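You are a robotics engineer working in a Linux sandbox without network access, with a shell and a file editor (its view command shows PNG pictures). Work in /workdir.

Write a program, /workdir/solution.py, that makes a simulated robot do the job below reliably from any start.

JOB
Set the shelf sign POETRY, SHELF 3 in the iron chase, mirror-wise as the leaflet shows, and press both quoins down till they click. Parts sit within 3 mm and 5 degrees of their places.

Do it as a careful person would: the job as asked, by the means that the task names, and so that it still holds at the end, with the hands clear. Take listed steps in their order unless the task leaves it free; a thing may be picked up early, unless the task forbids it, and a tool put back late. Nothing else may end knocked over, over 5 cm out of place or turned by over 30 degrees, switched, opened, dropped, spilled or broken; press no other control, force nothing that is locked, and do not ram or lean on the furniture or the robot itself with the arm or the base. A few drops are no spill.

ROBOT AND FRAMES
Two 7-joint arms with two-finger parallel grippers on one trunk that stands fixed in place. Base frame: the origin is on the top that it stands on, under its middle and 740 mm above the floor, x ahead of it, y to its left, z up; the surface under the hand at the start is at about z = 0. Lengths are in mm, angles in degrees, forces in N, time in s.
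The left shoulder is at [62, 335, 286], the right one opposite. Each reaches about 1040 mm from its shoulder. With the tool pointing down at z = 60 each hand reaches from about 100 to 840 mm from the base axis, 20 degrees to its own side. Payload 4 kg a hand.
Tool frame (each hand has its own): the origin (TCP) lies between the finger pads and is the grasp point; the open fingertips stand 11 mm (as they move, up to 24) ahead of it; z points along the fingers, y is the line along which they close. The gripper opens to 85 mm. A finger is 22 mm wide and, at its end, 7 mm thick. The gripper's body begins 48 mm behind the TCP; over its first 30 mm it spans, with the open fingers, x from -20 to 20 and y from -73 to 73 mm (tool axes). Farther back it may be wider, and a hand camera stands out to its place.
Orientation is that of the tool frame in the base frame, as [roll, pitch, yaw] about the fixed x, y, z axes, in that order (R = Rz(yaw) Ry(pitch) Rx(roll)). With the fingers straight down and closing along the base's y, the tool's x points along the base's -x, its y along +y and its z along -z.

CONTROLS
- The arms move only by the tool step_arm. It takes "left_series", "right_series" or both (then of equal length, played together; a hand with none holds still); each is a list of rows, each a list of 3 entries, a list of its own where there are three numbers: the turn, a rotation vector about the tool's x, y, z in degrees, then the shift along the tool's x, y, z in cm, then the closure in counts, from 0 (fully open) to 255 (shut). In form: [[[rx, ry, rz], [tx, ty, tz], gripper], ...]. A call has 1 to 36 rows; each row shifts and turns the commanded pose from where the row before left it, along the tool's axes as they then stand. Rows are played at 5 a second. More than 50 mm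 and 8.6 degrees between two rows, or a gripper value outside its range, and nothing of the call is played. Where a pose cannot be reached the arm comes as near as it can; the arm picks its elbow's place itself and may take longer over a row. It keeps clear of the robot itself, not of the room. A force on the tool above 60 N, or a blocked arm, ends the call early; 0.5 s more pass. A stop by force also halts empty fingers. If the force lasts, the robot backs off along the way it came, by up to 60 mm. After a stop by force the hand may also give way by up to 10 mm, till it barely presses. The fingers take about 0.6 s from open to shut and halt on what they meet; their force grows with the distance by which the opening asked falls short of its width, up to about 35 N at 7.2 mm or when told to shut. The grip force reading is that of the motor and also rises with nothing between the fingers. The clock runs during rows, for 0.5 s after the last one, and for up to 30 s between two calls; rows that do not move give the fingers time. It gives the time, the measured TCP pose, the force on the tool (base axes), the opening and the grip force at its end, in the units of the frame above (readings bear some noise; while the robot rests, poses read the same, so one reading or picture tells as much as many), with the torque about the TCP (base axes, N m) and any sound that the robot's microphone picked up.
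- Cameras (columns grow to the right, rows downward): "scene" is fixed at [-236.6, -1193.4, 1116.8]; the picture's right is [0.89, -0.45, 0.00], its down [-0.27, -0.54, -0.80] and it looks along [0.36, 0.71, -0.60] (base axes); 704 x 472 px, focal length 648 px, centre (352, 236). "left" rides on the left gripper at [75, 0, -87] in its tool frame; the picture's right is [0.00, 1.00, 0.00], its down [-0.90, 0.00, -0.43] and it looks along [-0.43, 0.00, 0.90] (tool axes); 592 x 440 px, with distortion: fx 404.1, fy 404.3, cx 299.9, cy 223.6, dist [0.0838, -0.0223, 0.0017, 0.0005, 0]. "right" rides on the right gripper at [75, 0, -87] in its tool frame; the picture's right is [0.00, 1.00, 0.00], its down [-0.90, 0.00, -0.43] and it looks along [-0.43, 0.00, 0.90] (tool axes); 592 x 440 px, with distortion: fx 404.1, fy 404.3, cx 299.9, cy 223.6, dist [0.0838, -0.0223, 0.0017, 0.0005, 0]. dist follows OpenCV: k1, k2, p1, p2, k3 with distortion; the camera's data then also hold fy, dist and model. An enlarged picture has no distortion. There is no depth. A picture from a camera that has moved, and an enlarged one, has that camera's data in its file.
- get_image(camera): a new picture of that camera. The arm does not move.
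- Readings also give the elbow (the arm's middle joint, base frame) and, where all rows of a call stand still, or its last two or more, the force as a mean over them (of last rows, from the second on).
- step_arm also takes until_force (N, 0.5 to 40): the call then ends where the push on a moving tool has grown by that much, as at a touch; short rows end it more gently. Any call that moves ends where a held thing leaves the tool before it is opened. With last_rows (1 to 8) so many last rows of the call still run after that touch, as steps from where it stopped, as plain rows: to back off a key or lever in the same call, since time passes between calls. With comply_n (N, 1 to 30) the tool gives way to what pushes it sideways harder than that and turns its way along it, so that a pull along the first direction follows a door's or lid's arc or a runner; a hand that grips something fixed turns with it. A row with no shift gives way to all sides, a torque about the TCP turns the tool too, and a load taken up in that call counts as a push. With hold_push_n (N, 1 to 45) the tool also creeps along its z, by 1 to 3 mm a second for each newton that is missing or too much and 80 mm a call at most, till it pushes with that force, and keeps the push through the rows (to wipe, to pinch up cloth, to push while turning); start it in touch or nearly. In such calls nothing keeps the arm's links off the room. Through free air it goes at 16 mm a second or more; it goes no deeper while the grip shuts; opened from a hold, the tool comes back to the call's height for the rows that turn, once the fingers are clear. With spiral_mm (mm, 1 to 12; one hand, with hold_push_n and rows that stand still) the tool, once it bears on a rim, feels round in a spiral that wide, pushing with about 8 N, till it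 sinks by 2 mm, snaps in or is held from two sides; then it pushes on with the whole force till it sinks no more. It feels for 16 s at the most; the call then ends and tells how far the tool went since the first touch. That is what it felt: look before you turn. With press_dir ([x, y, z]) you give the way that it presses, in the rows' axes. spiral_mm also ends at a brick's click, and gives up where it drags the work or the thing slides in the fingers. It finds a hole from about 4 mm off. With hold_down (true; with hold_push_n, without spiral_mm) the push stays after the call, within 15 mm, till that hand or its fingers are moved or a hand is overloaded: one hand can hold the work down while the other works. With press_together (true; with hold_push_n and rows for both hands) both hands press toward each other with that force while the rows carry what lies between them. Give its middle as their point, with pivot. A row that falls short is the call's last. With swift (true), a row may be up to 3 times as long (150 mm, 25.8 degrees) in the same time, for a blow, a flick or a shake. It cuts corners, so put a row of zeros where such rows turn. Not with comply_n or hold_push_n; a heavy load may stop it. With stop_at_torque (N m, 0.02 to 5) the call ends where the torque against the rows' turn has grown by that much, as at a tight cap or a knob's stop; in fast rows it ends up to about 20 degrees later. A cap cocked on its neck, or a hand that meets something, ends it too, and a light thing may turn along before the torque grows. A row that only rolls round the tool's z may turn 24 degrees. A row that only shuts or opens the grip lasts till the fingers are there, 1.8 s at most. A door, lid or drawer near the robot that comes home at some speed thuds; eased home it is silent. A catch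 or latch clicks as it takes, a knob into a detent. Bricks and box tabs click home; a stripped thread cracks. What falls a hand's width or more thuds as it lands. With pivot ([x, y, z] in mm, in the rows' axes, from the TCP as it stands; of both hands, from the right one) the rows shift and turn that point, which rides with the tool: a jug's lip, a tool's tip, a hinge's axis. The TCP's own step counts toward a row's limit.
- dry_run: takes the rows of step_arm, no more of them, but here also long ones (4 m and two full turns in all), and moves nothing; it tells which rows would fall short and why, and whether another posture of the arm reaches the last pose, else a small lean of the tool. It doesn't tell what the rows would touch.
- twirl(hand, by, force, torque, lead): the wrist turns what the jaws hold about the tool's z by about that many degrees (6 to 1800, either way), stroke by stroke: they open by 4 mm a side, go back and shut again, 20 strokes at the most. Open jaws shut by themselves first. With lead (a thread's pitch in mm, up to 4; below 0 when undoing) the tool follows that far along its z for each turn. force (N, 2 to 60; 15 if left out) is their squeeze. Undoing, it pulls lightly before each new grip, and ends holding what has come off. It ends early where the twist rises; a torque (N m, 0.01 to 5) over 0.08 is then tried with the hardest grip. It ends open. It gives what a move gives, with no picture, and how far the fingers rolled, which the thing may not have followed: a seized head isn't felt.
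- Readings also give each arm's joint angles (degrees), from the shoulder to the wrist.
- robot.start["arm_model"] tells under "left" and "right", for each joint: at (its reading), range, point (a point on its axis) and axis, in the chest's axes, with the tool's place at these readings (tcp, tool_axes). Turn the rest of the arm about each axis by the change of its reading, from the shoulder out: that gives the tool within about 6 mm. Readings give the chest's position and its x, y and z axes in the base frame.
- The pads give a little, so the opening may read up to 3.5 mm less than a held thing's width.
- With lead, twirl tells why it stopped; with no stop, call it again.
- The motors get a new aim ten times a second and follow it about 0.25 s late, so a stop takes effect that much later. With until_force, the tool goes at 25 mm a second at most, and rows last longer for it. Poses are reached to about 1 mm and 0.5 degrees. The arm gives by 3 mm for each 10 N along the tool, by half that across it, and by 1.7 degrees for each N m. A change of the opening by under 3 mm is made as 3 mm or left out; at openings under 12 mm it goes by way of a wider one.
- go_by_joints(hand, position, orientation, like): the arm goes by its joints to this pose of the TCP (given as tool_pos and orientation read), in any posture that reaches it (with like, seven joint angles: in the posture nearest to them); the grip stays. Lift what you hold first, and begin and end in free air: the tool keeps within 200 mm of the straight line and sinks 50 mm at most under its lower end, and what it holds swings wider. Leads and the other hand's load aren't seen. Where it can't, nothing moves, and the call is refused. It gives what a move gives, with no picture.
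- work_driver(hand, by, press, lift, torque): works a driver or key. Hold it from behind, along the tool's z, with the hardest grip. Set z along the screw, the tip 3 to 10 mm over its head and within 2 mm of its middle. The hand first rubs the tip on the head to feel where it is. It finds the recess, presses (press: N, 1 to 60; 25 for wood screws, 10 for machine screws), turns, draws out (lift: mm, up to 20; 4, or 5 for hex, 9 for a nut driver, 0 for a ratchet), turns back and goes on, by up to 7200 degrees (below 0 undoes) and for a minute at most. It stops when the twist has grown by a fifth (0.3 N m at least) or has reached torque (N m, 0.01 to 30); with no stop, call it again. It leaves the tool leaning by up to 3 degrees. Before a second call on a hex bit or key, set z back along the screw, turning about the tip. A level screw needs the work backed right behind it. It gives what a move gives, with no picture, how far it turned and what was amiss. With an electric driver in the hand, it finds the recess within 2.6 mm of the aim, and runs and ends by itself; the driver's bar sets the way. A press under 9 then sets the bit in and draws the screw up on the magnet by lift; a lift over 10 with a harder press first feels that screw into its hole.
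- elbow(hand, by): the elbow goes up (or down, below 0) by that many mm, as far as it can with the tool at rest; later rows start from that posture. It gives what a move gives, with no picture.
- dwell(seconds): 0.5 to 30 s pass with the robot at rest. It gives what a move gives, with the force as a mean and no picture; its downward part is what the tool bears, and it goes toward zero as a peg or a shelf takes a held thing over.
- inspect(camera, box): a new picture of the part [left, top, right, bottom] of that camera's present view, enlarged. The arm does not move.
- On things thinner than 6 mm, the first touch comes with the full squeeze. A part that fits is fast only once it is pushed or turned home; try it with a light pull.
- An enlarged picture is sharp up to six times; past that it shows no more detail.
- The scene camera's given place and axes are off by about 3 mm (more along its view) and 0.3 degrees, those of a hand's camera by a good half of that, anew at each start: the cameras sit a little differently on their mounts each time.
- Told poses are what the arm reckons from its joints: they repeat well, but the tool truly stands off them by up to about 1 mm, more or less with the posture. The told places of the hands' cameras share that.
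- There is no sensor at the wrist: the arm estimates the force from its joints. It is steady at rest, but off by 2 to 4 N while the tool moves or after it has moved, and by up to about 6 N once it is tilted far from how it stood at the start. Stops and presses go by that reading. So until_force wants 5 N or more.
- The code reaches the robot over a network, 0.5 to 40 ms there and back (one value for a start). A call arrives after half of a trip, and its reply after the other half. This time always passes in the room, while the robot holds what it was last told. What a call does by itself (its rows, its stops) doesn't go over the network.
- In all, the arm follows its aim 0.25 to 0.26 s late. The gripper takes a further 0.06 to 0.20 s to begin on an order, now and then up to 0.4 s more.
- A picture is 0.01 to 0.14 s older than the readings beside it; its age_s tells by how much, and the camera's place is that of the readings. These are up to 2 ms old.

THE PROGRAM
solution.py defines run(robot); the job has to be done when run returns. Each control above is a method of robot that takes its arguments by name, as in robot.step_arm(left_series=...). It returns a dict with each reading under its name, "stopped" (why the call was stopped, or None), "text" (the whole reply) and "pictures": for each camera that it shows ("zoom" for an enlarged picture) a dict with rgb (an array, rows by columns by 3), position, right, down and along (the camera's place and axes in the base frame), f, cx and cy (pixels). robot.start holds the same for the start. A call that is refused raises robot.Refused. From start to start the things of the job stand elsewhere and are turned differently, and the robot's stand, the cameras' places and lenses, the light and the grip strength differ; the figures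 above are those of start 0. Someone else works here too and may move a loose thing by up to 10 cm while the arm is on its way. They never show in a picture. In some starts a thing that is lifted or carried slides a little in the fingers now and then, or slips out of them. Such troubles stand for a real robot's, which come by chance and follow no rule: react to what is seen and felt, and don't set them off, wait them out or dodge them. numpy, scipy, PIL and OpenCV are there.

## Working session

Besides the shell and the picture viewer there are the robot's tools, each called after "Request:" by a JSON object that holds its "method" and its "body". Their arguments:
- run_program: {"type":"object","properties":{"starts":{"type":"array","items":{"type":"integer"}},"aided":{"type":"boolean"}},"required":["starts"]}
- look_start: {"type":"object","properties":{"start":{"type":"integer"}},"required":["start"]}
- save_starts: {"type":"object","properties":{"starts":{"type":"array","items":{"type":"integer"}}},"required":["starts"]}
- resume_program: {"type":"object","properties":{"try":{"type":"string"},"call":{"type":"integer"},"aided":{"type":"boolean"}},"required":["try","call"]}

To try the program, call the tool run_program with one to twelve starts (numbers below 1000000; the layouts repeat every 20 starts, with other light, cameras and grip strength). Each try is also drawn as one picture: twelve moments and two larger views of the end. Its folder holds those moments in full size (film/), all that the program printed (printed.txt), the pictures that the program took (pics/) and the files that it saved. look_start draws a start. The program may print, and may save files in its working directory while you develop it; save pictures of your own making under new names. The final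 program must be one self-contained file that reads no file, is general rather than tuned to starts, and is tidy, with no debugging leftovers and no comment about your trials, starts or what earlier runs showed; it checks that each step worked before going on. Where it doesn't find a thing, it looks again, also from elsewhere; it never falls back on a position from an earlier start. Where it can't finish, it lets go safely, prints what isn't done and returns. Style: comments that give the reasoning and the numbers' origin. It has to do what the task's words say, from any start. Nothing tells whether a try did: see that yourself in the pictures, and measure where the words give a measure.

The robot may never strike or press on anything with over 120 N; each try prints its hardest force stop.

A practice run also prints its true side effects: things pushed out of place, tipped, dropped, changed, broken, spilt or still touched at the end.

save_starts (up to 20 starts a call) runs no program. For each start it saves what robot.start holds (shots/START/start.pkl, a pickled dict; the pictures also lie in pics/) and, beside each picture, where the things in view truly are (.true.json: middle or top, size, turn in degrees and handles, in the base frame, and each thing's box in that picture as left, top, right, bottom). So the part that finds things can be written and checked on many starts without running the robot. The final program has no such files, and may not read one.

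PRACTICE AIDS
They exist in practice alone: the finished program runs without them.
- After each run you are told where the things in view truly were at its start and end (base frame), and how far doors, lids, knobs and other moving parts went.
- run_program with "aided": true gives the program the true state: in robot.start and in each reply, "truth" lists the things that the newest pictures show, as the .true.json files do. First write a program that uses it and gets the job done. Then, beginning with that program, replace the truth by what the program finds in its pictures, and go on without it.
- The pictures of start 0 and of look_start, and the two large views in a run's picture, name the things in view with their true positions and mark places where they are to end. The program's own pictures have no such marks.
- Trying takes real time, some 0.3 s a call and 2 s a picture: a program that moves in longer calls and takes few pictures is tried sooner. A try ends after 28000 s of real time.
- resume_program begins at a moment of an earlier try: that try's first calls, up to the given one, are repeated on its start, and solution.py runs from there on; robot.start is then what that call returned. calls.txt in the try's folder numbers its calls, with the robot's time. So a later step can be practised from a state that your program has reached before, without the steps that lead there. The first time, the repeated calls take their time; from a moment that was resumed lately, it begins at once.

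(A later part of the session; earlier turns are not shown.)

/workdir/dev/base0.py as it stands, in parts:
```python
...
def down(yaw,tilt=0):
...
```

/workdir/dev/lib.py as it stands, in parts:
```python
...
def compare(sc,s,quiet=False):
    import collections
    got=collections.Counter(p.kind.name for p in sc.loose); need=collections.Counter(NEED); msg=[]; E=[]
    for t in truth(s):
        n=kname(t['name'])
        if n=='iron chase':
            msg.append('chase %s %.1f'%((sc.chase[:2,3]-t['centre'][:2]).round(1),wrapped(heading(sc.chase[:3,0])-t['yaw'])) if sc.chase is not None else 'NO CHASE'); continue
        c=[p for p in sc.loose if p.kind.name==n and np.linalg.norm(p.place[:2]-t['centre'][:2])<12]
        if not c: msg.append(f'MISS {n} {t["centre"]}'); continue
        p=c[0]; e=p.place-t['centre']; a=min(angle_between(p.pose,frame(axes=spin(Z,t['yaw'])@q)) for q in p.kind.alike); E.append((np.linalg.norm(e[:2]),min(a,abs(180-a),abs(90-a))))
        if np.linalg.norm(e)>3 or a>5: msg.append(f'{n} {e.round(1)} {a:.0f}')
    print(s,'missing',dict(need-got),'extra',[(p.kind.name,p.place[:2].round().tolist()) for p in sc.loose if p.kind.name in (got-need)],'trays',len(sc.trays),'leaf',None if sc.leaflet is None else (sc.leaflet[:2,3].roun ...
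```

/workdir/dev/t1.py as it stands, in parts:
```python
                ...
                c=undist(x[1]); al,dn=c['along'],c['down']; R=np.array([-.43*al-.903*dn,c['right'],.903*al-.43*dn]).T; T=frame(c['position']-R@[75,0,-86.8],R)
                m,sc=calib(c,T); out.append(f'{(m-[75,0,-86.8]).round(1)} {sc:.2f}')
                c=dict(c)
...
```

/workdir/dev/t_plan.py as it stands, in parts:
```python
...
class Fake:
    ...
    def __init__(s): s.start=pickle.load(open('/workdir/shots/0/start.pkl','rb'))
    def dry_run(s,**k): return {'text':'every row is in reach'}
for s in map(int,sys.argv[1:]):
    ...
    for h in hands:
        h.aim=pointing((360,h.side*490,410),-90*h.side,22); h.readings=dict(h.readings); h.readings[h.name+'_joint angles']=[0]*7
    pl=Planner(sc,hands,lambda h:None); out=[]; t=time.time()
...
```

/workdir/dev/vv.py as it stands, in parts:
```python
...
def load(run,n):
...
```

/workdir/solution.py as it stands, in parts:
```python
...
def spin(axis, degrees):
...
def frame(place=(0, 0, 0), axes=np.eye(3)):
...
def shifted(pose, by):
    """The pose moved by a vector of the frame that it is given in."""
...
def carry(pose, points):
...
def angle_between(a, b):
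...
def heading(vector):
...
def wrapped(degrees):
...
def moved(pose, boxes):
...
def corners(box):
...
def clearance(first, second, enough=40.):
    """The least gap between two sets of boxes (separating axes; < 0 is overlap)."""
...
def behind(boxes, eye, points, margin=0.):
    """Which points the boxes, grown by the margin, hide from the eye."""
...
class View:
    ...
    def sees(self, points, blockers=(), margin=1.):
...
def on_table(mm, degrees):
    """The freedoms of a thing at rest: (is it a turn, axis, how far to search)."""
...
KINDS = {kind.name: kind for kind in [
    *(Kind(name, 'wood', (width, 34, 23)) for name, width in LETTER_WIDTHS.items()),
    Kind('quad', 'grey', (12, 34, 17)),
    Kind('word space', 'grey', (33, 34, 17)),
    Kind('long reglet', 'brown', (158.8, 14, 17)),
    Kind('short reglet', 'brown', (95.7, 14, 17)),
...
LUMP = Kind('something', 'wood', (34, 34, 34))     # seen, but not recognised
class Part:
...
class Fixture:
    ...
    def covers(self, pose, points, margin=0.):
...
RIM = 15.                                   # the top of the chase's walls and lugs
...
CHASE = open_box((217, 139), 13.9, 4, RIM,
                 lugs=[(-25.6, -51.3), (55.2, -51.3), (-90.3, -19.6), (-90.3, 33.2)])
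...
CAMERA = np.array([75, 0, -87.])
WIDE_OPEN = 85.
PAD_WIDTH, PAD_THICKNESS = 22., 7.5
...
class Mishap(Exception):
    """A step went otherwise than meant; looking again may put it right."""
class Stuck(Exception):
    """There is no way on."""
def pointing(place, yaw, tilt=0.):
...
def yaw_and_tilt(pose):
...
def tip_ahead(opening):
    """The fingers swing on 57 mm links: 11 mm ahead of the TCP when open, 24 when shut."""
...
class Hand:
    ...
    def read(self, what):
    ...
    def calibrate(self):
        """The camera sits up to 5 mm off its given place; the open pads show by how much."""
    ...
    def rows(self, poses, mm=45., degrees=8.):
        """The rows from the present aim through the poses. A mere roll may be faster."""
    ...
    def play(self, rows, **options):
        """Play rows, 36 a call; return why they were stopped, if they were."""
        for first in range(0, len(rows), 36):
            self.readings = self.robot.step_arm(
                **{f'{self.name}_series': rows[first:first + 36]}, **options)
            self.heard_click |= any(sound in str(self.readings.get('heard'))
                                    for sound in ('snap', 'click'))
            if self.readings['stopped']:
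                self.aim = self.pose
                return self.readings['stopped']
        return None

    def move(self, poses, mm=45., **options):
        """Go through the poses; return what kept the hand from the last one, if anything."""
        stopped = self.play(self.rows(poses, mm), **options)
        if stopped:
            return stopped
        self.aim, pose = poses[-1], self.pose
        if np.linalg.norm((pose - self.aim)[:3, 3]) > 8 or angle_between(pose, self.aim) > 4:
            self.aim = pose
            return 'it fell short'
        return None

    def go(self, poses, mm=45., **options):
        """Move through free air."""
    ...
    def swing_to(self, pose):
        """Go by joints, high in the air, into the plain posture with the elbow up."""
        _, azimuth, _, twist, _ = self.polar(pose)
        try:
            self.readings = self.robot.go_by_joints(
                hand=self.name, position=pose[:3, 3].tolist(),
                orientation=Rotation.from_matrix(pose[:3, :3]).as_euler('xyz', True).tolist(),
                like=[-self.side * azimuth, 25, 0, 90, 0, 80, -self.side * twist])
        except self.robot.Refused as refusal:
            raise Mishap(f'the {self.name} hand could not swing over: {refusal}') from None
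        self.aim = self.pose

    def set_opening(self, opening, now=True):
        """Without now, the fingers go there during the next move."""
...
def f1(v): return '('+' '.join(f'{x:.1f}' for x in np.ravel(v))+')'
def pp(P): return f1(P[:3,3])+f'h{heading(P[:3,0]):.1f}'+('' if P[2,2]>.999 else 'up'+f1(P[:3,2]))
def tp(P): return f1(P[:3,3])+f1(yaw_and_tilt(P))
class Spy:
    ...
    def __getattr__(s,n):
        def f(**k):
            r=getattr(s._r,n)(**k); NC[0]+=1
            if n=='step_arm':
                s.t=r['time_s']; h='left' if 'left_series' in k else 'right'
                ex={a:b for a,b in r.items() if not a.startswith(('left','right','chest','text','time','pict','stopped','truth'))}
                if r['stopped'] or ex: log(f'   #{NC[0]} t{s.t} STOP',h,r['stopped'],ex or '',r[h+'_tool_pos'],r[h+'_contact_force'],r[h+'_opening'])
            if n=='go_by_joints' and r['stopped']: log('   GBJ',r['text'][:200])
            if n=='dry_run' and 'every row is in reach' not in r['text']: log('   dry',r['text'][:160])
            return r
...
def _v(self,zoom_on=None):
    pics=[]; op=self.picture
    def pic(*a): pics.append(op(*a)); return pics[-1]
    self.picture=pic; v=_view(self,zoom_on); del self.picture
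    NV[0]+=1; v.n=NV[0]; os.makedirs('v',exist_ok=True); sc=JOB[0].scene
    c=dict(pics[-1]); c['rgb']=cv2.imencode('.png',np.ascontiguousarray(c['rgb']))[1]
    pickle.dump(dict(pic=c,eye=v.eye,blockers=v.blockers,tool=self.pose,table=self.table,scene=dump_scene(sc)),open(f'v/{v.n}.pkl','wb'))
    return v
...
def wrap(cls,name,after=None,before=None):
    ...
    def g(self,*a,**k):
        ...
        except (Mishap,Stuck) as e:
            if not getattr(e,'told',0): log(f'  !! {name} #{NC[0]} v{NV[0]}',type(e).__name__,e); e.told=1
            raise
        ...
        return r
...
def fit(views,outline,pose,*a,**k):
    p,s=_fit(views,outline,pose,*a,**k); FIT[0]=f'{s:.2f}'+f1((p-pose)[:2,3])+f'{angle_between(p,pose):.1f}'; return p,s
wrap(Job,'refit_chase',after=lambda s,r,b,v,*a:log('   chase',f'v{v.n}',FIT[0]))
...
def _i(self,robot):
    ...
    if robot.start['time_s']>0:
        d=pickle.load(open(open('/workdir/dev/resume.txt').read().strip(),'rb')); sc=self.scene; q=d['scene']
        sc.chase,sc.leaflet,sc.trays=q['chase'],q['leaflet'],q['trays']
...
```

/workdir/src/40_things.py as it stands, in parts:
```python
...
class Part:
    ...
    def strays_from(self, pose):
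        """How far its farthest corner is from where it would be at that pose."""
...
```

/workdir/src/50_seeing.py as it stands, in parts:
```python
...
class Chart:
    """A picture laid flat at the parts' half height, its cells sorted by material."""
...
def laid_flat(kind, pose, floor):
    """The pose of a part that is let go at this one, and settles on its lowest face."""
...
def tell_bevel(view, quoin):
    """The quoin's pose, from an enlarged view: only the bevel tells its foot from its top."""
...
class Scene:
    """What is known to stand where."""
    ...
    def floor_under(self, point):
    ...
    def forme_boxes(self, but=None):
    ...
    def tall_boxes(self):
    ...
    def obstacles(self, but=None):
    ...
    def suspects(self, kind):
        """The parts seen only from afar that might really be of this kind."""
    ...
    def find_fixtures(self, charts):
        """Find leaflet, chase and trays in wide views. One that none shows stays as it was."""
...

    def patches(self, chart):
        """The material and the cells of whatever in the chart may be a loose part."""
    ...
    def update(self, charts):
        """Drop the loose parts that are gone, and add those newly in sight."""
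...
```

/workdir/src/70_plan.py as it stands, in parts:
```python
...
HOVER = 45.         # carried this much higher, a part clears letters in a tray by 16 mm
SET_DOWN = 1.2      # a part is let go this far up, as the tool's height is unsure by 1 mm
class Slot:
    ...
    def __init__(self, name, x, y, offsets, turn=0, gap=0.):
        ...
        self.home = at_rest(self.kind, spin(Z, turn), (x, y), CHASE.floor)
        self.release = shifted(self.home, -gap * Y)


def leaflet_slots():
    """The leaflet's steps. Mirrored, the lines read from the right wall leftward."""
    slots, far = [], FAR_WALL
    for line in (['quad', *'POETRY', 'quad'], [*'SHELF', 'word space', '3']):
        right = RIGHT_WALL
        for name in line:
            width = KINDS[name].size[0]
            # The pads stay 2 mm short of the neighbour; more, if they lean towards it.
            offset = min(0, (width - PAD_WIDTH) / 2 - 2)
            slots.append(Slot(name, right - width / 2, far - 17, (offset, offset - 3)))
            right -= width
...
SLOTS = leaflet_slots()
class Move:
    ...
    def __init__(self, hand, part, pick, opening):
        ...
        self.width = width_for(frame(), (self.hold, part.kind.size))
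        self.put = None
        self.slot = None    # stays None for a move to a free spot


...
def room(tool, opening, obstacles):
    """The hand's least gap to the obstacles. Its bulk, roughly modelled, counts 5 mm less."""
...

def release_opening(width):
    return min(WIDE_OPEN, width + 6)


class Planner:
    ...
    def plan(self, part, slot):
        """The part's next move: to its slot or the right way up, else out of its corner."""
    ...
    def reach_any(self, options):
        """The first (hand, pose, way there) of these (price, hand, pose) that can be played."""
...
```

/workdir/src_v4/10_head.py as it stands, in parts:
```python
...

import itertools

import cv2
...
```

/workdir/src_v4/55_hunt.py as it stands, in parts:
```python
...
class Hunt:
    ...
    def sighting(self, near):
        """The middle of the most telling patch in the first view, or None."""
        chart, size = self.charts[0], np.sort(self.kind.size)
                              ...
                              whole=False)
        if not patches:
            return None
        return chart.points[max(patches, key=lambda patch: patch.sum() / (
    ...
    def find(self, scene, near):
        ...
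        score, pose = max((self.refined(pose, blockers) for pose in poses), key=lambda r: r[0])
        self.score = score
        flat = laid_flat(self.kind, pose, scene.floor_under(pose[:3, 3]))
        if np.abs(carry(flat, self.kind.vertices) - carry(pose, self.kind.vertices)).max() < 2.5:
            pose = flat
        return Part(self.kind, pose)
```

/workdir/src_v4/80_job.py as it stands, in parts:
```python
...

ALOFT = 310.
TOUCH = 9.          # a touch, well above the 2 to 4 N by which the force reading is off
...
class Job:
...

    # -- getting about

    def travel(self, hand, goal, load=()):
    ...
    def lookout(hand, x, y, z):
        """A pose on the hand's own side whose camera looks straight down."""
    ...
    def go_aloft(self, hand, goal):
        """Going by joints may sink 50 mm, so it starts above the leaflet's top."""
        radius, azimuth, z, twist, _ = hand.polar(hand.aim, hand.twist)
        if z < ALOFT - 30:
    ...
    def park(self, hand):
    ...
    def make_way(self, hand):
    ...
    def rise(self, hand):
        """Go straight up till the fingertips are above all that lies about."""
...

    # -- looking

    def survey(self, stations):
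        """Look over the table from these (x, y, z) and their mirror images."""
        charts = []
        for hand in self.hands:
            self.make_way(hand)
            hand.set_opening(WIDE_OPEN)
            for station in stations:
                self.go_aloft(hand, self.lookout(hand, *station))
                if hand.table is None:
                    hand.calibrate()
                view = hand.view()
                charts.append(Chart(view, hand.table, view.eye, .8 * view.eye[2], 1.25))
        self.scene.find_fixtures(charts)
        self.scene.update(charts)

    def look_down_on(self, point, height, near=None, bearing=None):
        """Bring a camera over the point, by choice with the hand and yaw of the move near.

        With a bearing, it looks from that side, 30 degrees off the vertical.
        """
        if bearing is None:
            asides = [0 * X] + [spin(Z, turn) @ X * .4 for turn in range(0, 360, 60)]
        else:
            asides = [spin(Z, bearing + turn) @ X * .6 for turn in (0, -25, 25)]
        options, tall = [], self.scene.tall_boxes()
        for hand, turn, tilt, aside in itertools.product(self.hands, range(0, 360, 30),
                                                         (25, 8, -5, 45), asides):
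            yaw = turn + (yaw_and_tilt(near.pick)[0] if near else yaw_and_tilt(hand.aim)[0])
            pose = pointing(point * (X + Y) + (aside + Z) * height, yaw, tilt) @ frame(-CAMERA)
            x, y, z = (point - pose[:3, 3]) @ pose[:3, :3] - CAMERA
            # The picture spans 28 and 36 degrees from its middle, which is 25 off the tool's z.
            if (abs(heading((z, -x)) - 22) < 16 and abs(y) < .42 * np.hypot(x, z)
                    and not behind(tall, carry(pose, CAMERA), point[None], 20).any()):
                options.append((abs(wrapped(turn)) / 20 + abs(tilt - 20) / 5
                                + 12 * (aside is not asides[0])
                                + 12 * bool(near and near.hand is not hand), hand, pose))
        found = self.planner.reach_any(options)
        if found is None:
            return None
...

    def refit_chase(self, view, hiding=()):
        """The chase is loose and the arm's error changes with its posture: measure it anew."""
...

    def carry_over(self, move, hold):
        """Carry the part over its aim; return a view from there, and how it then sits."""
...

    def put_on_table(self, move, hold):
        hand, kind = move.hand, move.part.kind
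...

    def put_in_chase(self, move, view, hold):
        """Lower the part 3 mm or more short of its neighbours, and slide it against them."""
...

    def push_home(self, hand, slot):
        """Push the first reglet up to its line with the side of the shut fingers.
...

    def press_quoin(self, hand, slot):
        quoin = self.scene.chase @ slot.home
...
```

```bash
cd /workdir && python3 --version && python3 - <<'EOF'
def sub(path, old, new):
    s=open(path).read()
    assert s.count(old)==1, (path, s.count(old), old[:60])
    open(path,'w').write(s.replace(old,new))

sub('src/50_seeing.py','''    def patches(self, chart):''','''    def refit_chase(self, view, hiding=(), turns=(0,)):
        """The chase is loose and the arm's error changes with its posture: measure it anew."""
        hiding = [*hiding, *self.forme_boxes(), *(part.box for part in self.loose)]
        pose, score = max((fit([view], CHASE.outline, self.chase @ frame(axes=spin(Z, turn)),
                               on_table(6, 2), hiding) for turn in turns), key=lambda r: r[1])
        # In place it scores about 0.8; slid along itself, two of its sides would still fit.
        if score > .62:
            self.chase = pose
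        return score > .62

    def measure_forme(self, view, reach=3):
        """Measure the set parts that are in sight; return those that aren't near where they were."""
        amiss = []
        for part in self.forme:
            pose = self.chase @ part.pose
            # Neighbours are shrunk, as they only touch the edges that they share with it.
            others = [(middle, size - 3) for middle, size in
                      moved(self.chase, CHASE.boxes[1:]) + self.forme_boxes(but=part)]
            if view.sees(corners((pose, part.kind.size))[1::2]).mean() < .7:
                continue
            # Only ink keeps a wide search from taking a neighbour's edges for the part's own.
            mm = reach if part.kind.is_letter else 3
            pose, score = fit([view], part.kind.outline, pose, on_table(mm, mm + 1), others)
            if score > .45:
                part.pose = np.linalg.inv(self.chase) @ pose
            else:
                amiss.append(part)
        return amiss

    def patches(self, chart):''')

sub('src/55_hunt.py','''        self.score = score
        flat =''','''        # The edges of a true find score 0.7 and more.
        if score < .58:
            return None
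        flat =''')
sub('src/55_hunt.py','''        return Part(self.kind, pose)
''','''        part = Part(self.kind, pose)
        part.has_fallen = part.examined = True
        return part
''')

sub('src/70_plan.py','''        self.release = shifted(self.home, -gap * Y)
''','''        self.release = shifted(self.home, -gap * Y)

    def shortfall(self, part):
        """How far a part in the chase has yet to go toward the right wall and the far one."""
        return (corners((self.home, self.kind.size)).min(0) - corners(part.box).min(0))[:2]

    def takes(self, part):
        """Whether a part in the chase lies so near that a push or two will bring it home."""
        near = 3 if self.kind.is_quoin else 10
        return (part.kind is self.kind and part.is_upright
                and abs(part.place[2] - self.home[2, 3]) < 2
                and min(map(part.strays_from, (self.release, self.home))) < near)
''')
sub('src/70_plan.py','''        self.put = None
        self.slot = None ''','''        self.seen = None    # the same as the hand's camera saw it, just after the grip
        self.put = None
        self.slot = None ''')

s=open('src/80_job.py').read()
head=s[:s.index('ALOFT = 310.')]
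about=s[s.index('    # -- getting about'):s.index('    # -- looking')]
open('src/80_job.py','w').write(head+'''ALOFT = 310.        # the leaflet's top is at 265, and going by joints may sink 50 mm
TOUCH = 9.          # a touch, well above the 2 to 4 N by which the force reading is off
OVERSHOOT = 3.      # the arm gives 1.7 N a mm, so this pushes with 5 N; the chase slides at 13
# Where the left hand stands for a look over the table, and the right one opposite.
# From 410 mm up, these views overlap by half and cover all that the hands can reach.
SURVEY = [(360, y, 410) for y in (90, 225, 360, 490)]
CLOSER_SURVEYS = [[(x, y, 300) for y in (20, 170, 320, 470)] for x in (430, 300)]


class Job:
    def __init__(self, robot):
        self.hands = [Hand(robot, name) for name in ('left', 'right')]
        self.scene = Scene()
        self.planner = Planner(self.scene, self.hands, self.make_way)
        self.held = None        # the move whose part is between the fingers
        self.missing = None     # a part that has fallen, as it was last known
        self.in_doubt = True    # whether the chase needs a fresh look
        self.locked = []        # the slots of the quoins that have clicked

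'''+about.replace('''        """Going by joints may sink 50 mm, so it starts above the leaflet's top."""
''','''        """Rise above the leaflet, then swing to the goal."""
''')+'''    # -- looking

    def survey(self, stations):
        """Look over the table from these (x, y, z) and their mirror images."""
        charts = []
        for hand in self.hands:
            self.make_way(hand)
            hand.set_opening(WIDE_OPEN)
            for station in stations:
                self.go_aloft(hand, self.lookout(hand, *station))
                if hand.table is None:
                    hand.calibrate()
                view = hand.view()
                charts.append(Chart(view, hand.table, view.eye, .8 * view.eye[2], 1.25))
        self.scene.find_fixtures(charts)
        self.scene.update(charts)

    def look_down_on(self, point, height, near=None, bearing=None):
        """Bring a camera over the point, by choice with the hand and yaw of the move near.

        With a bearing, it looks from that side, 30 degrees off the vertical.
        Return the hand, or None if neither gets there.
        """
        if bearing is None:
            asides = [0 * X] + [spin(Z, turn) @ X * .4 for turn in range(0, 360, 60)]
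        else:
            asides = [spin(Z, bearing + turn) @ X * .6 for turn in (0, -25, 25)]
        options, tall = [], self.scene.tall_boxes()
        for hand, turn, tilt, aside in itertools.product(self.hands, range(0, 360, 30),
                                                         (25, 8, -5, 45), asides):
            yaw = turn + yaw_and_tilt(near.pick if near else hand.aim)[0]
            pose = pointing(point * (X + Y) + (aside + Z) * height, yaw, tilt) @ frame(-CAMERA)
            x, y, z = (point - pose[:3, 3]) @ pose[:3, :3] - CAMERA
            # The picture spans 28 and 36 degrees from its middle, which is 25 off the
            # tool's z. The open fingers stand in its lower corners.
            angle, across = heading((z, -x)), abs(y) / np.hypot(x, z)
            if (6 < angle < 38 and across < (.42 if angle < 20 else .2)
                    and not behind(tall, carry(pose, CAMERA), point[None], 20).any()):
                options.append((abs(wrapped(turn)) / 20 + abs(tilt - 20) / 5
                                + 12 * (aside is not asides[0])
                                + 12 * bool(near and near.hand is not hand), hand, pose))
        found = self.planner.reach_any(options)
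        if found is None:
            return None
        hand, _, way = found
        hand.set_opening(WIDE_OPEN, now=False)
        hand.parked = False
        hand.go(way)
        return hand

    def look_round(self, place):
        """Take in what lies within 150 mm of the place; return the view, as a hunt wants it."""
        hand = self.look_down_on(place, 330) or self.look_down_on(place, 420)
        if hand is None:
            return []
        view = hand.view()
        self.scene.update([Chart(view, hand.table, place, 240, 1.25)])
        return [(view, hand.table)]

    def examine(self, part, near=None):
        """Look at a part from close by, and recognise it afresh."""
        scene = self.scene
        if part.has_fallen or part.kind.is_letter and not part.is_upright:
            scene.loose.remove(part)
            self.missing = part
            return
        height = max(175, 1.7 * part.kind.size.max())
        hand = self.look_down_on(part.place, height, near) or self.look_down_on(part.place, 320)
        scene.loose.remove(part)
        if hand is None:
            return
        before = list(scene.loose)
        scene.update([Chart(hand.view(), hand.table, part.place, .8 * height, height / 250)])
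        found = [new for new in scene.loose
                 if new not in before and np.linalg.norm((new.place - part.place)[:2]) < 35]
        for new in found:
            new.examined = True
            if new.kind.is_quoin:
                new.pose = tell_bevel(hand.view(zoom_on=new.box), new)
        if not found and part.kind is not LUMP:
            self.look_round(part.place)

    def hunt(self, kind, place):
        """A part that has fallen near the place, sought from high up and then from four sides."""
        scene, before = self.scene, list(self.scene.loose)
        views = self.look_round(place)
        if not views:
            return None
        # What that look has added may be the fallen part, misjudged. Letters aren't misread.
        scene.loose = [part for part in scene.loose if part in before or not (
            part.kind in (kind, LUMP) or part.kind.material == kind.material != 'wood')]
        near = Hunt(scene, kind, views, place).sighting(place)
        # At this height the fingers clear a part that lies on top of the letters.
        height, facing = max(205, 1.7 * kind.size.max()), heading(views[0][0].axes[0])
        for bearing in facing + np.arange(0, 360, 90):
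            hand = self.look_down_on(near, height, bearing=bearing)
            if hand:
                views.append((hand.view(), hand.table))
        return Hunt(scene, kind, views, near).find(scene, near)

    def track_down(self):
        """Find the part that has fallen. Where that fails, a survey will follow."""
        scene, kind, place = self.scene, self.missing.kind, self.missing.place * (X + Y)
        part = self.hunt(kind, place)
        if part is None and CHASE.covers(scene.chase, place, 80):
            part = self.hunt(kind, scene.chase[:3, 3])
        self.missing = None
        if part:
            in_chase = Part(kind, np.linalg.inv(scene.chase) @ part.pose)
            if SLOTS[len(scene.forme)].takes(in_chase):
                scene.forme.append(in_chase)
            else:
                scene.loose.append(part)

    def find(self, kind):
        """The loose parts of this kind, looking ever farther for one if need be."""
        scene = self.scene

        def candidates():
            return [part for part in scene.loose if part.kind is kind]

        for stations in (SURVEY, *CLOSER_SURVEYS, None):
            # What wasn't recognised, or was seen more often than it exists, may be it.
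            for part in scene.suspects(kind):
                if not candidates() and part in scene.loose:
                    self.examine(part)
            # What a close look can't tell either may be it, knocked over.
            for lump in [part for part in scene.loose if part.kind is LUMP and part.examined]:
                if not candidates() and lump in scene.loose and stations is not SURVEY:
                    scene.loose.remove(lump)
                    scene.loose.append(self.hunt(kind, lump.place) or lump)
            if candidates():
                return sorted(candidates(), key=lambda part: not part.examined)
            if stations:
                scene.loose = [part for part in scene.loose if part.examined]
                self.survey(stations)
        raise Stuck(f'the {kind.name} is nowhere to be seen')

    def check_chase(self, view, hiding=()):
        if not self.scene.refit_chase(view, hiding):
            raise Mishap('the chase is not where it was')

    def check_forme(self, view):
        self.check_chase(view)
        self.in_doubt |= self.scene.forme[-1] in self.scene.measure_forme(view)

    def review(self):
        """Look straight into the chase. A last part that isn't at its place counts as fallen."""
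        scene = self.scene
        for stations in (None, SURVEY, *CLOSER_SURVEYS):
            if stations:
                self.survey(stations)
            hand = scene.chase is not None and self.look_down_on(scene.chase[:3, 3], 260)
            # While the chase is empty, this is also the best look at its lugs.
            if hand and scene.refit_chase(view := hand.view(), turns=(0, 180)[:2 - bool(scene.forme)]):
                break
        else:
            raise Stuck('the chase is nowhere to be seen')
        self.in_doubt = False
        amiss = scene.measure_forme(view, reach=6)
        if amiss and amiss[-1] is scene.forme[-1] and not self.locked:
            part = scene.forme.pop()
            self.missing = Part(part.kind, scene.chase @ part.pose)
        return amiss

    # -- handling

    @staticmethod
    def see_hold(move, guess):
        """A view from the gripping hand, the part as it shows it (tool frame), and the score."""
        view, tool, kind = move.hand.view(), move.hand.pose, move.part.kind
        x, y, z = tool[:3, :3].T
        pose, score = fit([view], kind.outline, tool @ guess,
                          [(False, x, 4), (False, z, 4), (True, y, 8)])
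        return view, Part(kind, np.linalg.inv(tool) @ pose), score

    def pick_up(self, move):
        hand, part = move.hand, move.part
        hand.set_opening(move.opening, now=False)
        self.travel(hand, shifted(move.pick, HOVER * Z))
        others = [(middle, size - 3) for middle, size in self.scene.obstacles(but=part)]
        pose, score = fit([hand.view()], part.kind.outline, part.pose, on_table(4, 5), others)
        part.examined = False       # whatever goes wrong from here on, look again
        if score < .5 or np.linalg.norm(pose[:3, 3] - part.place) > 3 + part.has_fallen:
            raise Mishap(f'the {part.kind.name} is not where it was')
        move.pick = pose @ np.linalg.inv(part.pose) @ move.pick
        hand.go([shifted(move.pick, 25 * Z)])
        hand.go([move.pick], until_force=TOUCH)
        missed_by = (move.pick - hand.pose)[:3, 3] @ move.pick[:3, :3]
        move.hold = shifted(move.hold, missed_by * (X + Z))
        hand.set_opening(0)
        if abs(hand.read('opening') - move.width) > 3:
            hand.set_opening(move.opening)
            raise Mishap(f'the fingers did not close on the {part.kind.name}')
        self.scene.loose.remove(part)
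        self.held = move
        move.seen = self.see_hold(move, move.hold)[1].pose
        hand.go([shifted(hand.aim, HOVER * Z)])

    def carry_over(self, move):
        self.travel(move.hand, shifted(move.put, HOVER * Z), [(move.hold, move.part.kind.size)])

    def check_hold(self, move):
        """Return a view from the gripping hand, if the part still sits as it did.

        Depth is unsure from one camera, but errs alike in both views of the part.
        """
        view, now, score = self.see_hold(move, move.seen)
        if score < .5 or now.strays_from(move.seen) > 4:
            raise Mishap(f'the {move.part.kind.name} has slid in the fingers')
        return view

    def let_go(self, move):
        hand = move.hand
        hand.move([hand.pose])      # take the push off first, or the fingers would flick the part
        hand.set_opening(release_opening(move.width))
        self.held = None

    def put_on_table(self, move):
        hand, kind = move.hand, move.part.kind
        hand.go([shifted(move.put, 20 * Z)])
        hand.move([move.put], until_force=TOUCH)
        pose = hand.pose @ move.hold
        self.let_go(move)
        self.scene.loose.append(Part(kind, laid_flat(kind, pose, self.scene.floor_under(pose[:3, 3]))))
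        self.rise(hand)

    def put_back(self):
        """After a mishap, set the held part down to grip it afresh, or note that it has fallen."""
        move = self.held
        hand = move.hand
        hand.set_opening(0)
        if hand.read('opening') < 4:
            self.held, self.missing = None, Part(move.part.kind, hand.pose @ move.hold)
            return
        if move.slot:
            move.put, move.slot = shifted(move.pick, SET_DOWN * Z), None
        self.rise(hand)
        self.carry_over(move)
        self.put_on_table(move)

    def put_in_chase(self, move):
        """Lower the part 3 mm or more short of its neighbours, and slide it against them."""
        hand, slot, scene = move.hand, move.slot, self.scene
        size = slot.kind.size
        self.check_chase(self.check_hold(move), [(hand.pose @ move.hold, size)])
        right, far = scene.chase[:3, :2].T
        seat = scene.chase @ slot.release
        put = min((seat @ frame(axes=axes) @ np.linalg.inv(move.hold) for axes in slot.kind.alike),
                  key=lambda pose: angle_between(pose, move.put))
        drop = max(SET_DOWN, move.put[2, 3] - put[2, 3])
        if slot.kind.is_quoin:
            # Its foot passes over the lugs till its side meets the reglet, then goes down.
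            inward = right if slot.home[0, 3] < -80 else far
            level = (RIM + 1.5 - CHASE.floor) * Z
            start = level - 3 * inward
            slides = [level + 1.5 * inward, level + .5 * inward, drop * Z]
        else:
            neighbours = moved(scene.chase, CHASE.boxes[1:]) + scene.forme_boxes()
            start = drop * Z + max(
                (-x * right - y * far for x in range(3, 10) for y in range(3, 8)),
                key=lambda by: clearance([(shifted(seat, by), size)], neighbours, 2.7)
                - np.linalg.norm(by) / 50)
            snug = drop * Z + (OVERSHOOT - 1) * far
            slides = [snug + start @ right * right, snug + OVERSHOOT * right]
        hand.heard_click = False
        hand.go([shifted(put, start * (X + Y) + 26 * Z)])
        hand.go([shifted(put, start)], until_force=TOUCH)
        hand.move([shifted(put, by) for by in slides], mm=3, until_force=TOUCH + 3)
        if hand.pose[2, 3] - put[2, 3] > drop + 5:
            raise Mishap(f'the {slot.kind.name} did not go down')
        self.let_go(move)
        scene.forme.append(Part(slot.kind, slot.release))
        if slot.kind.is_quoin and hand.heard_click:
            self.locked.append(slot)
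        self.rise(hand)
        self.check_forme(hand.view())

    def bring_on(self, parts):
        """Make the next move with one of these parts, or take the look that has to come first."""
        slot = next(slot for slot in SLOTS[len(self.scene.forme):] if slot.kind is parts[0].kind)
        move = next(filter(None, (self.planner.plan(part, slot) for part in parts)), None)
        part = move.part if move else parts[0]
        if not part.examined:
            self.examine(part, move)
            return
        if move is None:
            raise Stuck(f'no hand can get at the {slot.kind.name}')
        self.pick_up(move)
        self.carry_over(move)
        if move.slot:
            self.put_in_chase(move)
        else:
            self.put_on_table(move)

    # -- pushing with the shut fingers

    def shut_fingers_over(self, tip, yaw):
        """Bring some hand's shut fingertips over the point; return the hand and its pose there."""
        poses = [pointing(tip + (tip_ahead(0) + HOVER) * Z, yaw + turn) for turn in (0, 180)]
        found = self.planner.reach_any([(0, hand, pose) for hand in self.hands for pose in poses])
        if found is None:
            raise Mishap('no hand reaches there')
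        hand, hover, way = found
        hand.set_opening(0, now=False)
        hand.parked = False
        hand.go(way + [hover] * 3)
        return hand, shifted(hover, -HOVER * Z)

    def push_home(self, part, slot):
        """Push a set part toward the right wall or the far one with the edge of the shut fingers.

        They reach down as far as there is room, for pushed near its top a reglet would tip over.
        """
        scene, short = self.scene, slot.shortfall(part)
        part.pushes += 1
        axis = short.argmax()
        way, spot = scene.chase[:3, axis], part.place * (X + Y)
        spot[axis] = corners(part.box)[:, axis].min() - PAD_WIDTH / 2 - 4
        tips = [carry(scene.chase, spot + z * Z) for z in (CHASE.floor + 2.5, RIM + 1.5)]
        tips = [tip for tip in tips
                if room(pointing(tip + tip_ahead(0) * Z, heading(way)), 0, scene.obstacles()) > 1.4]
        if not tips:
            return
        hand, start = self.shut_fingers_over(tips[0], heading(way))
        self.check_chase(hand.view())
        hand.go([shifted(start, 28 * Z)])
        hand.go([start], until_force=TOUCH)
        hand.move([shifted(start, way * (4 + short[axis] + OVERSHOOT))], mm=4, until_force=TOUCH + 3)
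        part.pose = shifted(slot.home, (part.place - slot.home[:3, 3]) * np.eye(3)[1 - axis])
        hand.go([shifted(start, way * short[axis])])
        self.rise(hand)
        self.check_forme(hand.view())

    def press_quoin(self, slot):
        """Press on its middle, ever harder till it clicks: push fits take 5 to 45 N."""
        quoin = self.scene.chase @ slot.home
        hand, press = self.shut_fingers_over(carry(quoin, slot.kind.size[2] / 2 * Z),
                                             heading(quoin[:3, 0]))
        self.check_chase(hand.view())
        hand.heard_click = False
        hand.go([shifted(press, 20 * Z)])
        hand.move([shifted(press, -3 * Z)], until_force=6)
        for force in (20, 32, 45):
            if not hand.heard_click:
                hand.play([[*hand.STILL, hand.counts]] * 8, hold_push_n=force)
        if not hand.heard_click:
            # The force reading may be 4 N too high. 2.5 mm more add 8 N.
            hand.play([[[0, 0, 0], [0, 0, .25], hand.counts]])
        # The push leaves the commanded pose up to 25 mm under the measured one.
        hand.aim = hand.pose
        hand.play(hand.rows([shifted(hand.aim, 55 * Z)]))
        hand.aim = hand.pose
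        if not hand.heard_click:
            raise Mishap(f'the {slot.kind.name} did not click')
        self.locked.append(slot)

    # -- the whole

    def step(self):
        """Do the most pressing thing that is left to do."""
        scene = self.scene
        if self.held:
            self.put_back()
            return
        for hand in self.hands:
            self.rise(hand)
            if hand.is_contorted:
                self.park(hand)
        fallen = [part for part in scene.loose if part.has_fallen]
        # The job allows 3 mm; the cameras measure to about 1.
        short = [(part, slot) for part, slot in zip(scene.forme, SLOTS[:-2])
                 if slot.shortfall(part).max() > 2.8 and part.pushes < 3]
        if self.missing:
            self.track_down()
        elif fallen:
            self.bring_on(fallen[:1])
        elif self.in_doubt:
            self.review()
        elif short:
            self.push_home(*short[-1])
        elif len(scene.forme) < len(SLOTS):
            self.bring_on(self.find(SLOTS[len(scene.forme)].kind))
        else:
            self.press_quoin(next(slot for slot in SLOTS[-2:] if slot not in self.locked))

    def work(self):
        steps = collections.Counter()
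        while len(self.locked) < 2:
            # A part takes two to six steps, and a fall adds about as many.
            stage = len(self.scene.forme) + len(self.locked)
            steps[stage] += 1
            if steps[stage] > 40:
                raise Stuck('there is no headway')
            try:
                self.step()
            except Mishap as mishap:
                print(f'{mishap}; looking again')
                self.in_doubt = True

    def wind_up(self):
        """Set down what is still held, take the hands clear, and tell what is left undone."""
        for action in (lambda: self.held and self.put_back(), *(
                lambda hand=hand: (self.rise(hand), self.park(hand)) for hand in self.hands)):
            try:
                action()
            except Mishap as mishap:
                print(mishap)
        for slot in SLOTS[len(self.scene.forme):]:
            print(f'Not done: the {slot.kind.name} is not set.')
        for slot in SLOTS[-2:]:
            if slot not in self.locked:
                print(f'Not done: the {slot.kind.name} has not clicked.')


def run(robot):
    job = Job(robot)
    try:
        job.work()
    except Stuck as stuck:
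        print(f'Giving up: {stuck}.')
    job.wind_up()
''')
sub('src/10_head.py','import itertools\n','import collections\nimport itertools\n')
sub('src/55_hunt.py','''        """The middle of the most telling patch in the first view, or None."""''','''        """The middle of the most telling patch in the first view, or else this point."""''')
sub('src/55_hunt.py','''        if not patches:
            return None''','''        if not patches:
            return near''')
EOF
cat > dev/tail.py <<'EOF'
# ---- dev tail
import pickle, os, time, glob, sys, traceback
np.set_printoptions(suppress=True,precision=1,linewidth=200)
LOG=open('log.txt','w'); NV=[0]; NC=[0]; T0=time.time(); JOB=[]; STAGE=[-1]
def log(*a): print(*a,file=LOG,flush=True)
def f1(v): return '('+' '.join(f'{x:.1f}' for x in np.ravel(v))+')'
def pp(P): return f1(P[:3,3])+f'h{heading(P[:3,0]):.1f}'+('' if P[2,2]>.999 else 'up'+f1(P[:3,2]))
def tp(P): return f1(P[:3,3])+f1(yaw_and_tilt(P))
class Spy:
    def __init__(s,r): s._r=r; s.start=r.start; s.Refused=r.Refused; s.t=r.start['time_s']
    def __getattr__(s,n):
        def f(**k):
            r=getattr(s._r,n)(**k); NC[0]+=1
            if n=='step_arm':
                s.t=r['time_s']; h='left' if 'left_series' in k else 'right'
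                ex={a:b for a,b in r.items() if not a.startswith(('left','right','chest','text','time','pict','stopped','truth'))}
                if r['stopped'] or ex: log(f'   #{NC[0]} t{s.t} STOP',h,(r['stopped'] or '').replace('the force on the tool changed by as much as was asked','touch').split(';')[0],ex or '',r[h+'_tool_pos'],r[h+'_contact_force'],r[h+'_opening'])
            if n=='go_by_joints' and r['stopped']: log('   GBJ',r['text'][:200])
            if n=='dry_run' and 'every row is in reach' not in r['text']: log('   dry',r['text'][:160])
            return r
        return f
_view=Hand.view
def _v(self,zoom_on=None):
    pics=[]; op=self.picture
    def pic(*a): pics.append(op(*a)); return pics[-1]
    self.picture=pic; v=_view(self,zoom_on); del self.picture
    NV[0]+=1; v.n=NV[0]; os.makedirs('v',exist_ok=True); sc=JOB[0].scene
    c=dict(pics[-1]); c['rgb']=cv2.imencode('.png',np.ascontiguousarray(c['rgb']))[1]
    m=JOB[0].held
    pickle.dump(dict(pic=c,eye=v.eye,blockers=v.blockers,tool=self.pose,table=self.table,scene=dump_scene(sc),held=m and (m.part.kind.name,m.hold,m.seen)),open(f'v/{v.n}.pkl','wb'))
    return v
Hand.view=_v
def dump_scene(sc): return dict(chase=sc.chase,leaflet=sc.leaflet,trays=list(sc.trays),loose=[(p.kind.name,p.pose,p.examined) for p in sc.loose],fallen=[p.has_fallen for p in sc.loose],forme=[(p.kind.name,p.pose) for p in sc.forme])
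def wrap(cls,name,after=None,before=None):
    f=getattr(cls,name)
    def g(self,*a,**k):
        b=before(self,*a,**k) if before else None
        try: r=f(self,*a,**k)
        except (Mishap,Stuck) as e:
            if not getattr(e,'told',0): log(f'  !! {name} #{NC[0]} v{NV[0]}',type(e).__name__,e); e.told=1
            raise
        if after: after(self,r,b,*a,**k)
        return r
    setattr(cls,name,g)
def save(self):
    n=len(self.scene.forme)
    if not self.held:
        os.makedirs('s',exist_ok=True); ms=self.missing
        pickle.dump(dict(scene=dump_scene(self.scene),hands=[(h.aim,h.counts,h.parked,h.eye,h.table) for h in self.hands],job=(ms and (ms.kind.name,ms.pose),self.in_doubt,[SLOTS.index(s) for s in self.locked])),open(f's/{NC[0]}.pkl','wb'))
    if n!=STAGE[0]:
        STAGE[0]=n; log(f'== {n} {SLOTS[n].kind.name if n<20 else "press"} call {NC[0]} t {self.hands[0].robot.t} real {time.time()-T0:.0f}')
wrap(Job,'step',before=save)
wrap(Job,'survey',after=lambda s,r,b,*a:log(' survey',f'v{NV[0]}','chase',None if s.scene.chase is None else pp(s.scene.chase),'trays',len(s.scene.trays),len(s.scene.loose),' '.join(p.kind.name[:5]+'(%d,%d)'%tuple(p.place[:2]) for p in s.scene.loose)))
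wrap(Job,'examine',before=lambda s,p,*a:list(s.scene.loose),after=lambda s,r,b,p,*a:log(' exam',f'v{NV[0]}',p.kind.name,pp(p.pose),'->',[q.kind.name+pp(q.pose)+'*'*q.examined for q in s.scene.loose if q not in b],'gone',[q.kind.name for q in b if q not in s.scene.loose and q is not p]))
wrap(Job,'hunt',before=lambda s,*a:(NC[0],NV[0]),after=lambda s,r,b,k,pl:log(f' HUNT #{b[0]} v{b[1]+1}-{NV[0]}',k.name,f1(pl),'->',r and pp(r.pose),FITS[-1]))
wrap(Job,'push_home',before=lambda s,p,sl:log(f' PUSH #{NC[0]}',p.kind.name,f1(sl.shortfall(p))))
wrap(Job,'put_back',before=lambda s:log(f' BACK #{NC[0]}'))
wrap(Job,'review',before=lambda s:log(f' REVIEW #{NC[0]}'))
wrap(Job,'press_quoin',before=lambda s,sl:log(f' PRESS #{NC[0]}',sl.kind.name))
for n in('pick_up','carry_over','put_in_chase','put_on_table','find','park'): wrap(Job,n)
FITS=[]; _fit=fit
def fit(views,outline,pose,*a,**k):
    p,s=_fit(views,outline,pose,*a,**k); FITS.append(f'{s:.2f}'+f1((p-pose)[:2,3])+f'{angle_between(p,pose):.1f}'); SC[id(outline),tuple(np.round(p[:2,3],3))]=s; return p,s
SC={}
wrap(Scene,'refit_chase',after=lambda s,r,b,v,*a,turns=(0,):log('   chase',f'v{v.n}',*FITS[-len(turns):]))
def offs(sc,p,sl):
    s=SC.get((id(p.kind.outline),tuple(np.round((sc.chase@p.pose)[:2,3],3))))
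    return p.kind.name[:2]+f1([*(p.pose-sl.home)[:2,3],(wrapped(heading(p.pose[:3,0])-heading(sl.home[:3,0]))+90)%180-90])+('' if s is None else f'{s:.2f}'[1:])
wrap(Scene,'measure_forme',after=lambda s,r,b,v,reach=3:log('   forme',' '.join(offs(s,p,sl)+'!'*(p in r) for p,sl in list(zip(s.forme,SLOTS))[(-4 if reach==3 else 0):]),*(['amiss',[p.kind.name for p in r]] if r else [])))
_sh=Job.see_hold
def _s(move,guess):
    first=move.seen is None; pre=FITS[-1]
    v,p,sc=_sh(move,guess); h=p.pose
    if first: log(' pick',f'#{NC[0]} v{v.n}',move.hand.name,tp(move.pick),'->',tp(move.put),'slot' if move.slot else 'spot','op',move.hand.read('opening'),f'w{move.width:.1f}','fit',pre)
    log('   hold0' if first else '   hold1',move.part.kind.name[:5],f'v{v.n}',f'{sc:.2f}','d',f1((h-guess)[[0,2],3]),f'{Rotation.from_matrix(h[:3,:3]@guess[:3,:3].T).as_rotvec(degrees=True)[1]:.1f}',f'stray {p.strays_from(guess):.1f}')
    return v,p,sc
Job.see_hold=staticmethod(_s)
def _lg(self,move):
    h=move.hand
    if move.slot: log('   put',f1((np.linalg.inv(self.scene.chase@move.slot.release)@h.pose@move.hold)[:3,3]),'F',h.read('contact_force'),'op',h.read('opening'))
wrap(Job,'let_go',before=_lg)
def _fin(self):
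    log(f'== END call {NC[0]} t {self.hands[0].robot.t} real {time.time()-T0:.0f} locked {len(self.locked)}')
wrap(Job,'wind_up',before=_fin)
_init=Job.__init__
def _i(self,robot):
    _init(self,Spy(robot)); JOB[:]=[self]
    if robot.start['time_s']>0:
        d=pickle.load(open(open('/workdir/dev/resume.txt').read().strip(),'rb')); sc=self.scene; q=d['scene']
        sc.chase,sc.leaflet,sc.trays=q['chase'],q['leaflet'],q['trays']
        for k,(n,P,e) in enumerate(q['loose']): sc.loose.append(Part(KINDS.get(n,LUMP),P)); sc.loose[-1].examined=e; sc.loose[-1].has_fallen=q.get('fallen',[0]*99)[k]
        sc.forme=[Part(KINDS[n],P) for n,P in q['forme']]
        for h,x in zip(self.hands,d['hands']): h.aim,h.counts,h.parked,h.eye,h.table=x
        ms,self.in_doubt,lk=d.get('job',(None,False,[])); self.missing=ms and Part(KINDS[ms[0]],ms[1]); self.locked=[SLOTS[k] for k in lk]
Job.__init__=_i

_mv=Hand.move
def _m(self,poses,*a,**k):
    r=_mv(self,poses,*a,**k)
    if r=='it fell short': log('   SHORT',self.name,'want',tp(poses[-1]),'got',tp(self.pose),'j',self.read('joint angles'),self.readings['text'][:200].replace('\n','|'))
    return r
Hand.move=_m
EOF
python3 dev/build.py dev/tail.py && python3 -m pyflakes solution.py 2>&1 | head; cat dev/t_plan.py; cat dev/t_survey.py
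```

```text
Python 3.13.15
2108 lines
python3.13: No module named pyflakes
import sys; sys.path.insert(0,'/workdir/dev')
from lib import *
class Fake:
    Refused=ValueError
    def __init__(s): s.start=pickle.load(open('/workdir/shots/0/start.pkl','rb'))
    def dry_run(s,**k): return {'text':'every row is in reach'}
for s in map(int,sys.argv[1:]):
    sc=Scene(); sc.chase,sc.leaflet,sc.trays,L=pickle.load(open(f'/workdir/dev/scenes/{s}.pkl','rb'))
    sc.loose=[Part(KINDS.get(n,LUMP),p) for n,p in L]
    hands=[Hand(Fake(),n) for n in('left','right')]
    for h in hands:
        h.aim=pointing((360,h.side*490,410),-90*h.side,22); h.readings=dict(h.readings); h.readings[h.name+'_joint angles']=[0]*7
    pl=Planner(sc,hands,lambda h:None); out=[]; t=time.time()
    for slot in SLOTS:
        P=[p for p in sc.loose if p.kind is slot.kind]; o=slot.kind.name[:4]+':'
        if not P: o+='?'
        else:
          p=P[0]
          for k in range(4):
            m=pl.plan(p,slot)
            if m is None: o+=f'NONE{p.place.round()}'; break
            t0,t1=yaw_and_tilt(m.pick)[1],yaw_and_tilt(m.put)[1]
            q=m.put@np.linalg.inv(m.pick)@p.pose
            if m.slot: o+=m.hand.name[0]+(f'{t0:.0f}' if abs(t0)>1 else '')+f'/{q[2,3]-slot.home[2,3]:.0f}'; break
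            o+=f'[{m.hand.name[0]}{t0:.0f}>{t1:.0f}]'; p.pose=shifted(q,-SET_DOWN*Z)
          sc.loose.remove(p)
        sc.forme.append(Part(slot.kind,slot.home)); out.append(o)
    print(s,' '.join(out),f'{time.time()-t:.0f}s')
import sys; sys.path.insert(0,'/workdir/dev')
from lib import *
def charts(s):
    C=[]
    if s<100:
        for name,c,T,eye,table,op in pickle.load(open(f'/workdir/runs/013_start{s}/data.pkl','rb')):
            v=View(c,carry(T,eye),moved(T,finger_boxes(op))); v.rgb=c['rgb']; C.append(Chart(v,table,v.eye,400,1.25))
        return C
    d=pickle.load(open(f'/workdir/runs/010_start{s}/data.pkl','rb')); tab={}
    for x in d:
        if x[0] in('left','right'):
            c=undist(x[1]); al,dn=c['along'],c['down']; R=np.array([-.43*al-.903*dn,c['right'],.903*al-.43*dn]).T; T=frame(c['position']-R@[75,0,-86.8],R)
            m,_=calib(c,T); v=View(c,carry(T,m),moved(T,finger_boxes(85))); v.rgb=c['rgb']
            tab.setdefault(x[0],table_colour(v)); C.append(Chart(v,tab[x[0]],v.eye,380,1.25))
    return C
def survey(s):
    C=charts(s); sc=Scene(); sc.find_fixtures(C); sc.update(C); return sc,C
if __name__=='__main__':
  for s in map(int,sys.argv[1:]):
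    t=time.time(); sc,C=survey(s); compare(sc,s); print('   time',round(time.time()-t,1))
    pickle.dump((sc.chase,sc.leaflet,sc.trays,[(p.kind.name,p.pose) for p in sc.loose]),open(f'/workdir/dev/scenes/{s}.pkl','wb'))
```

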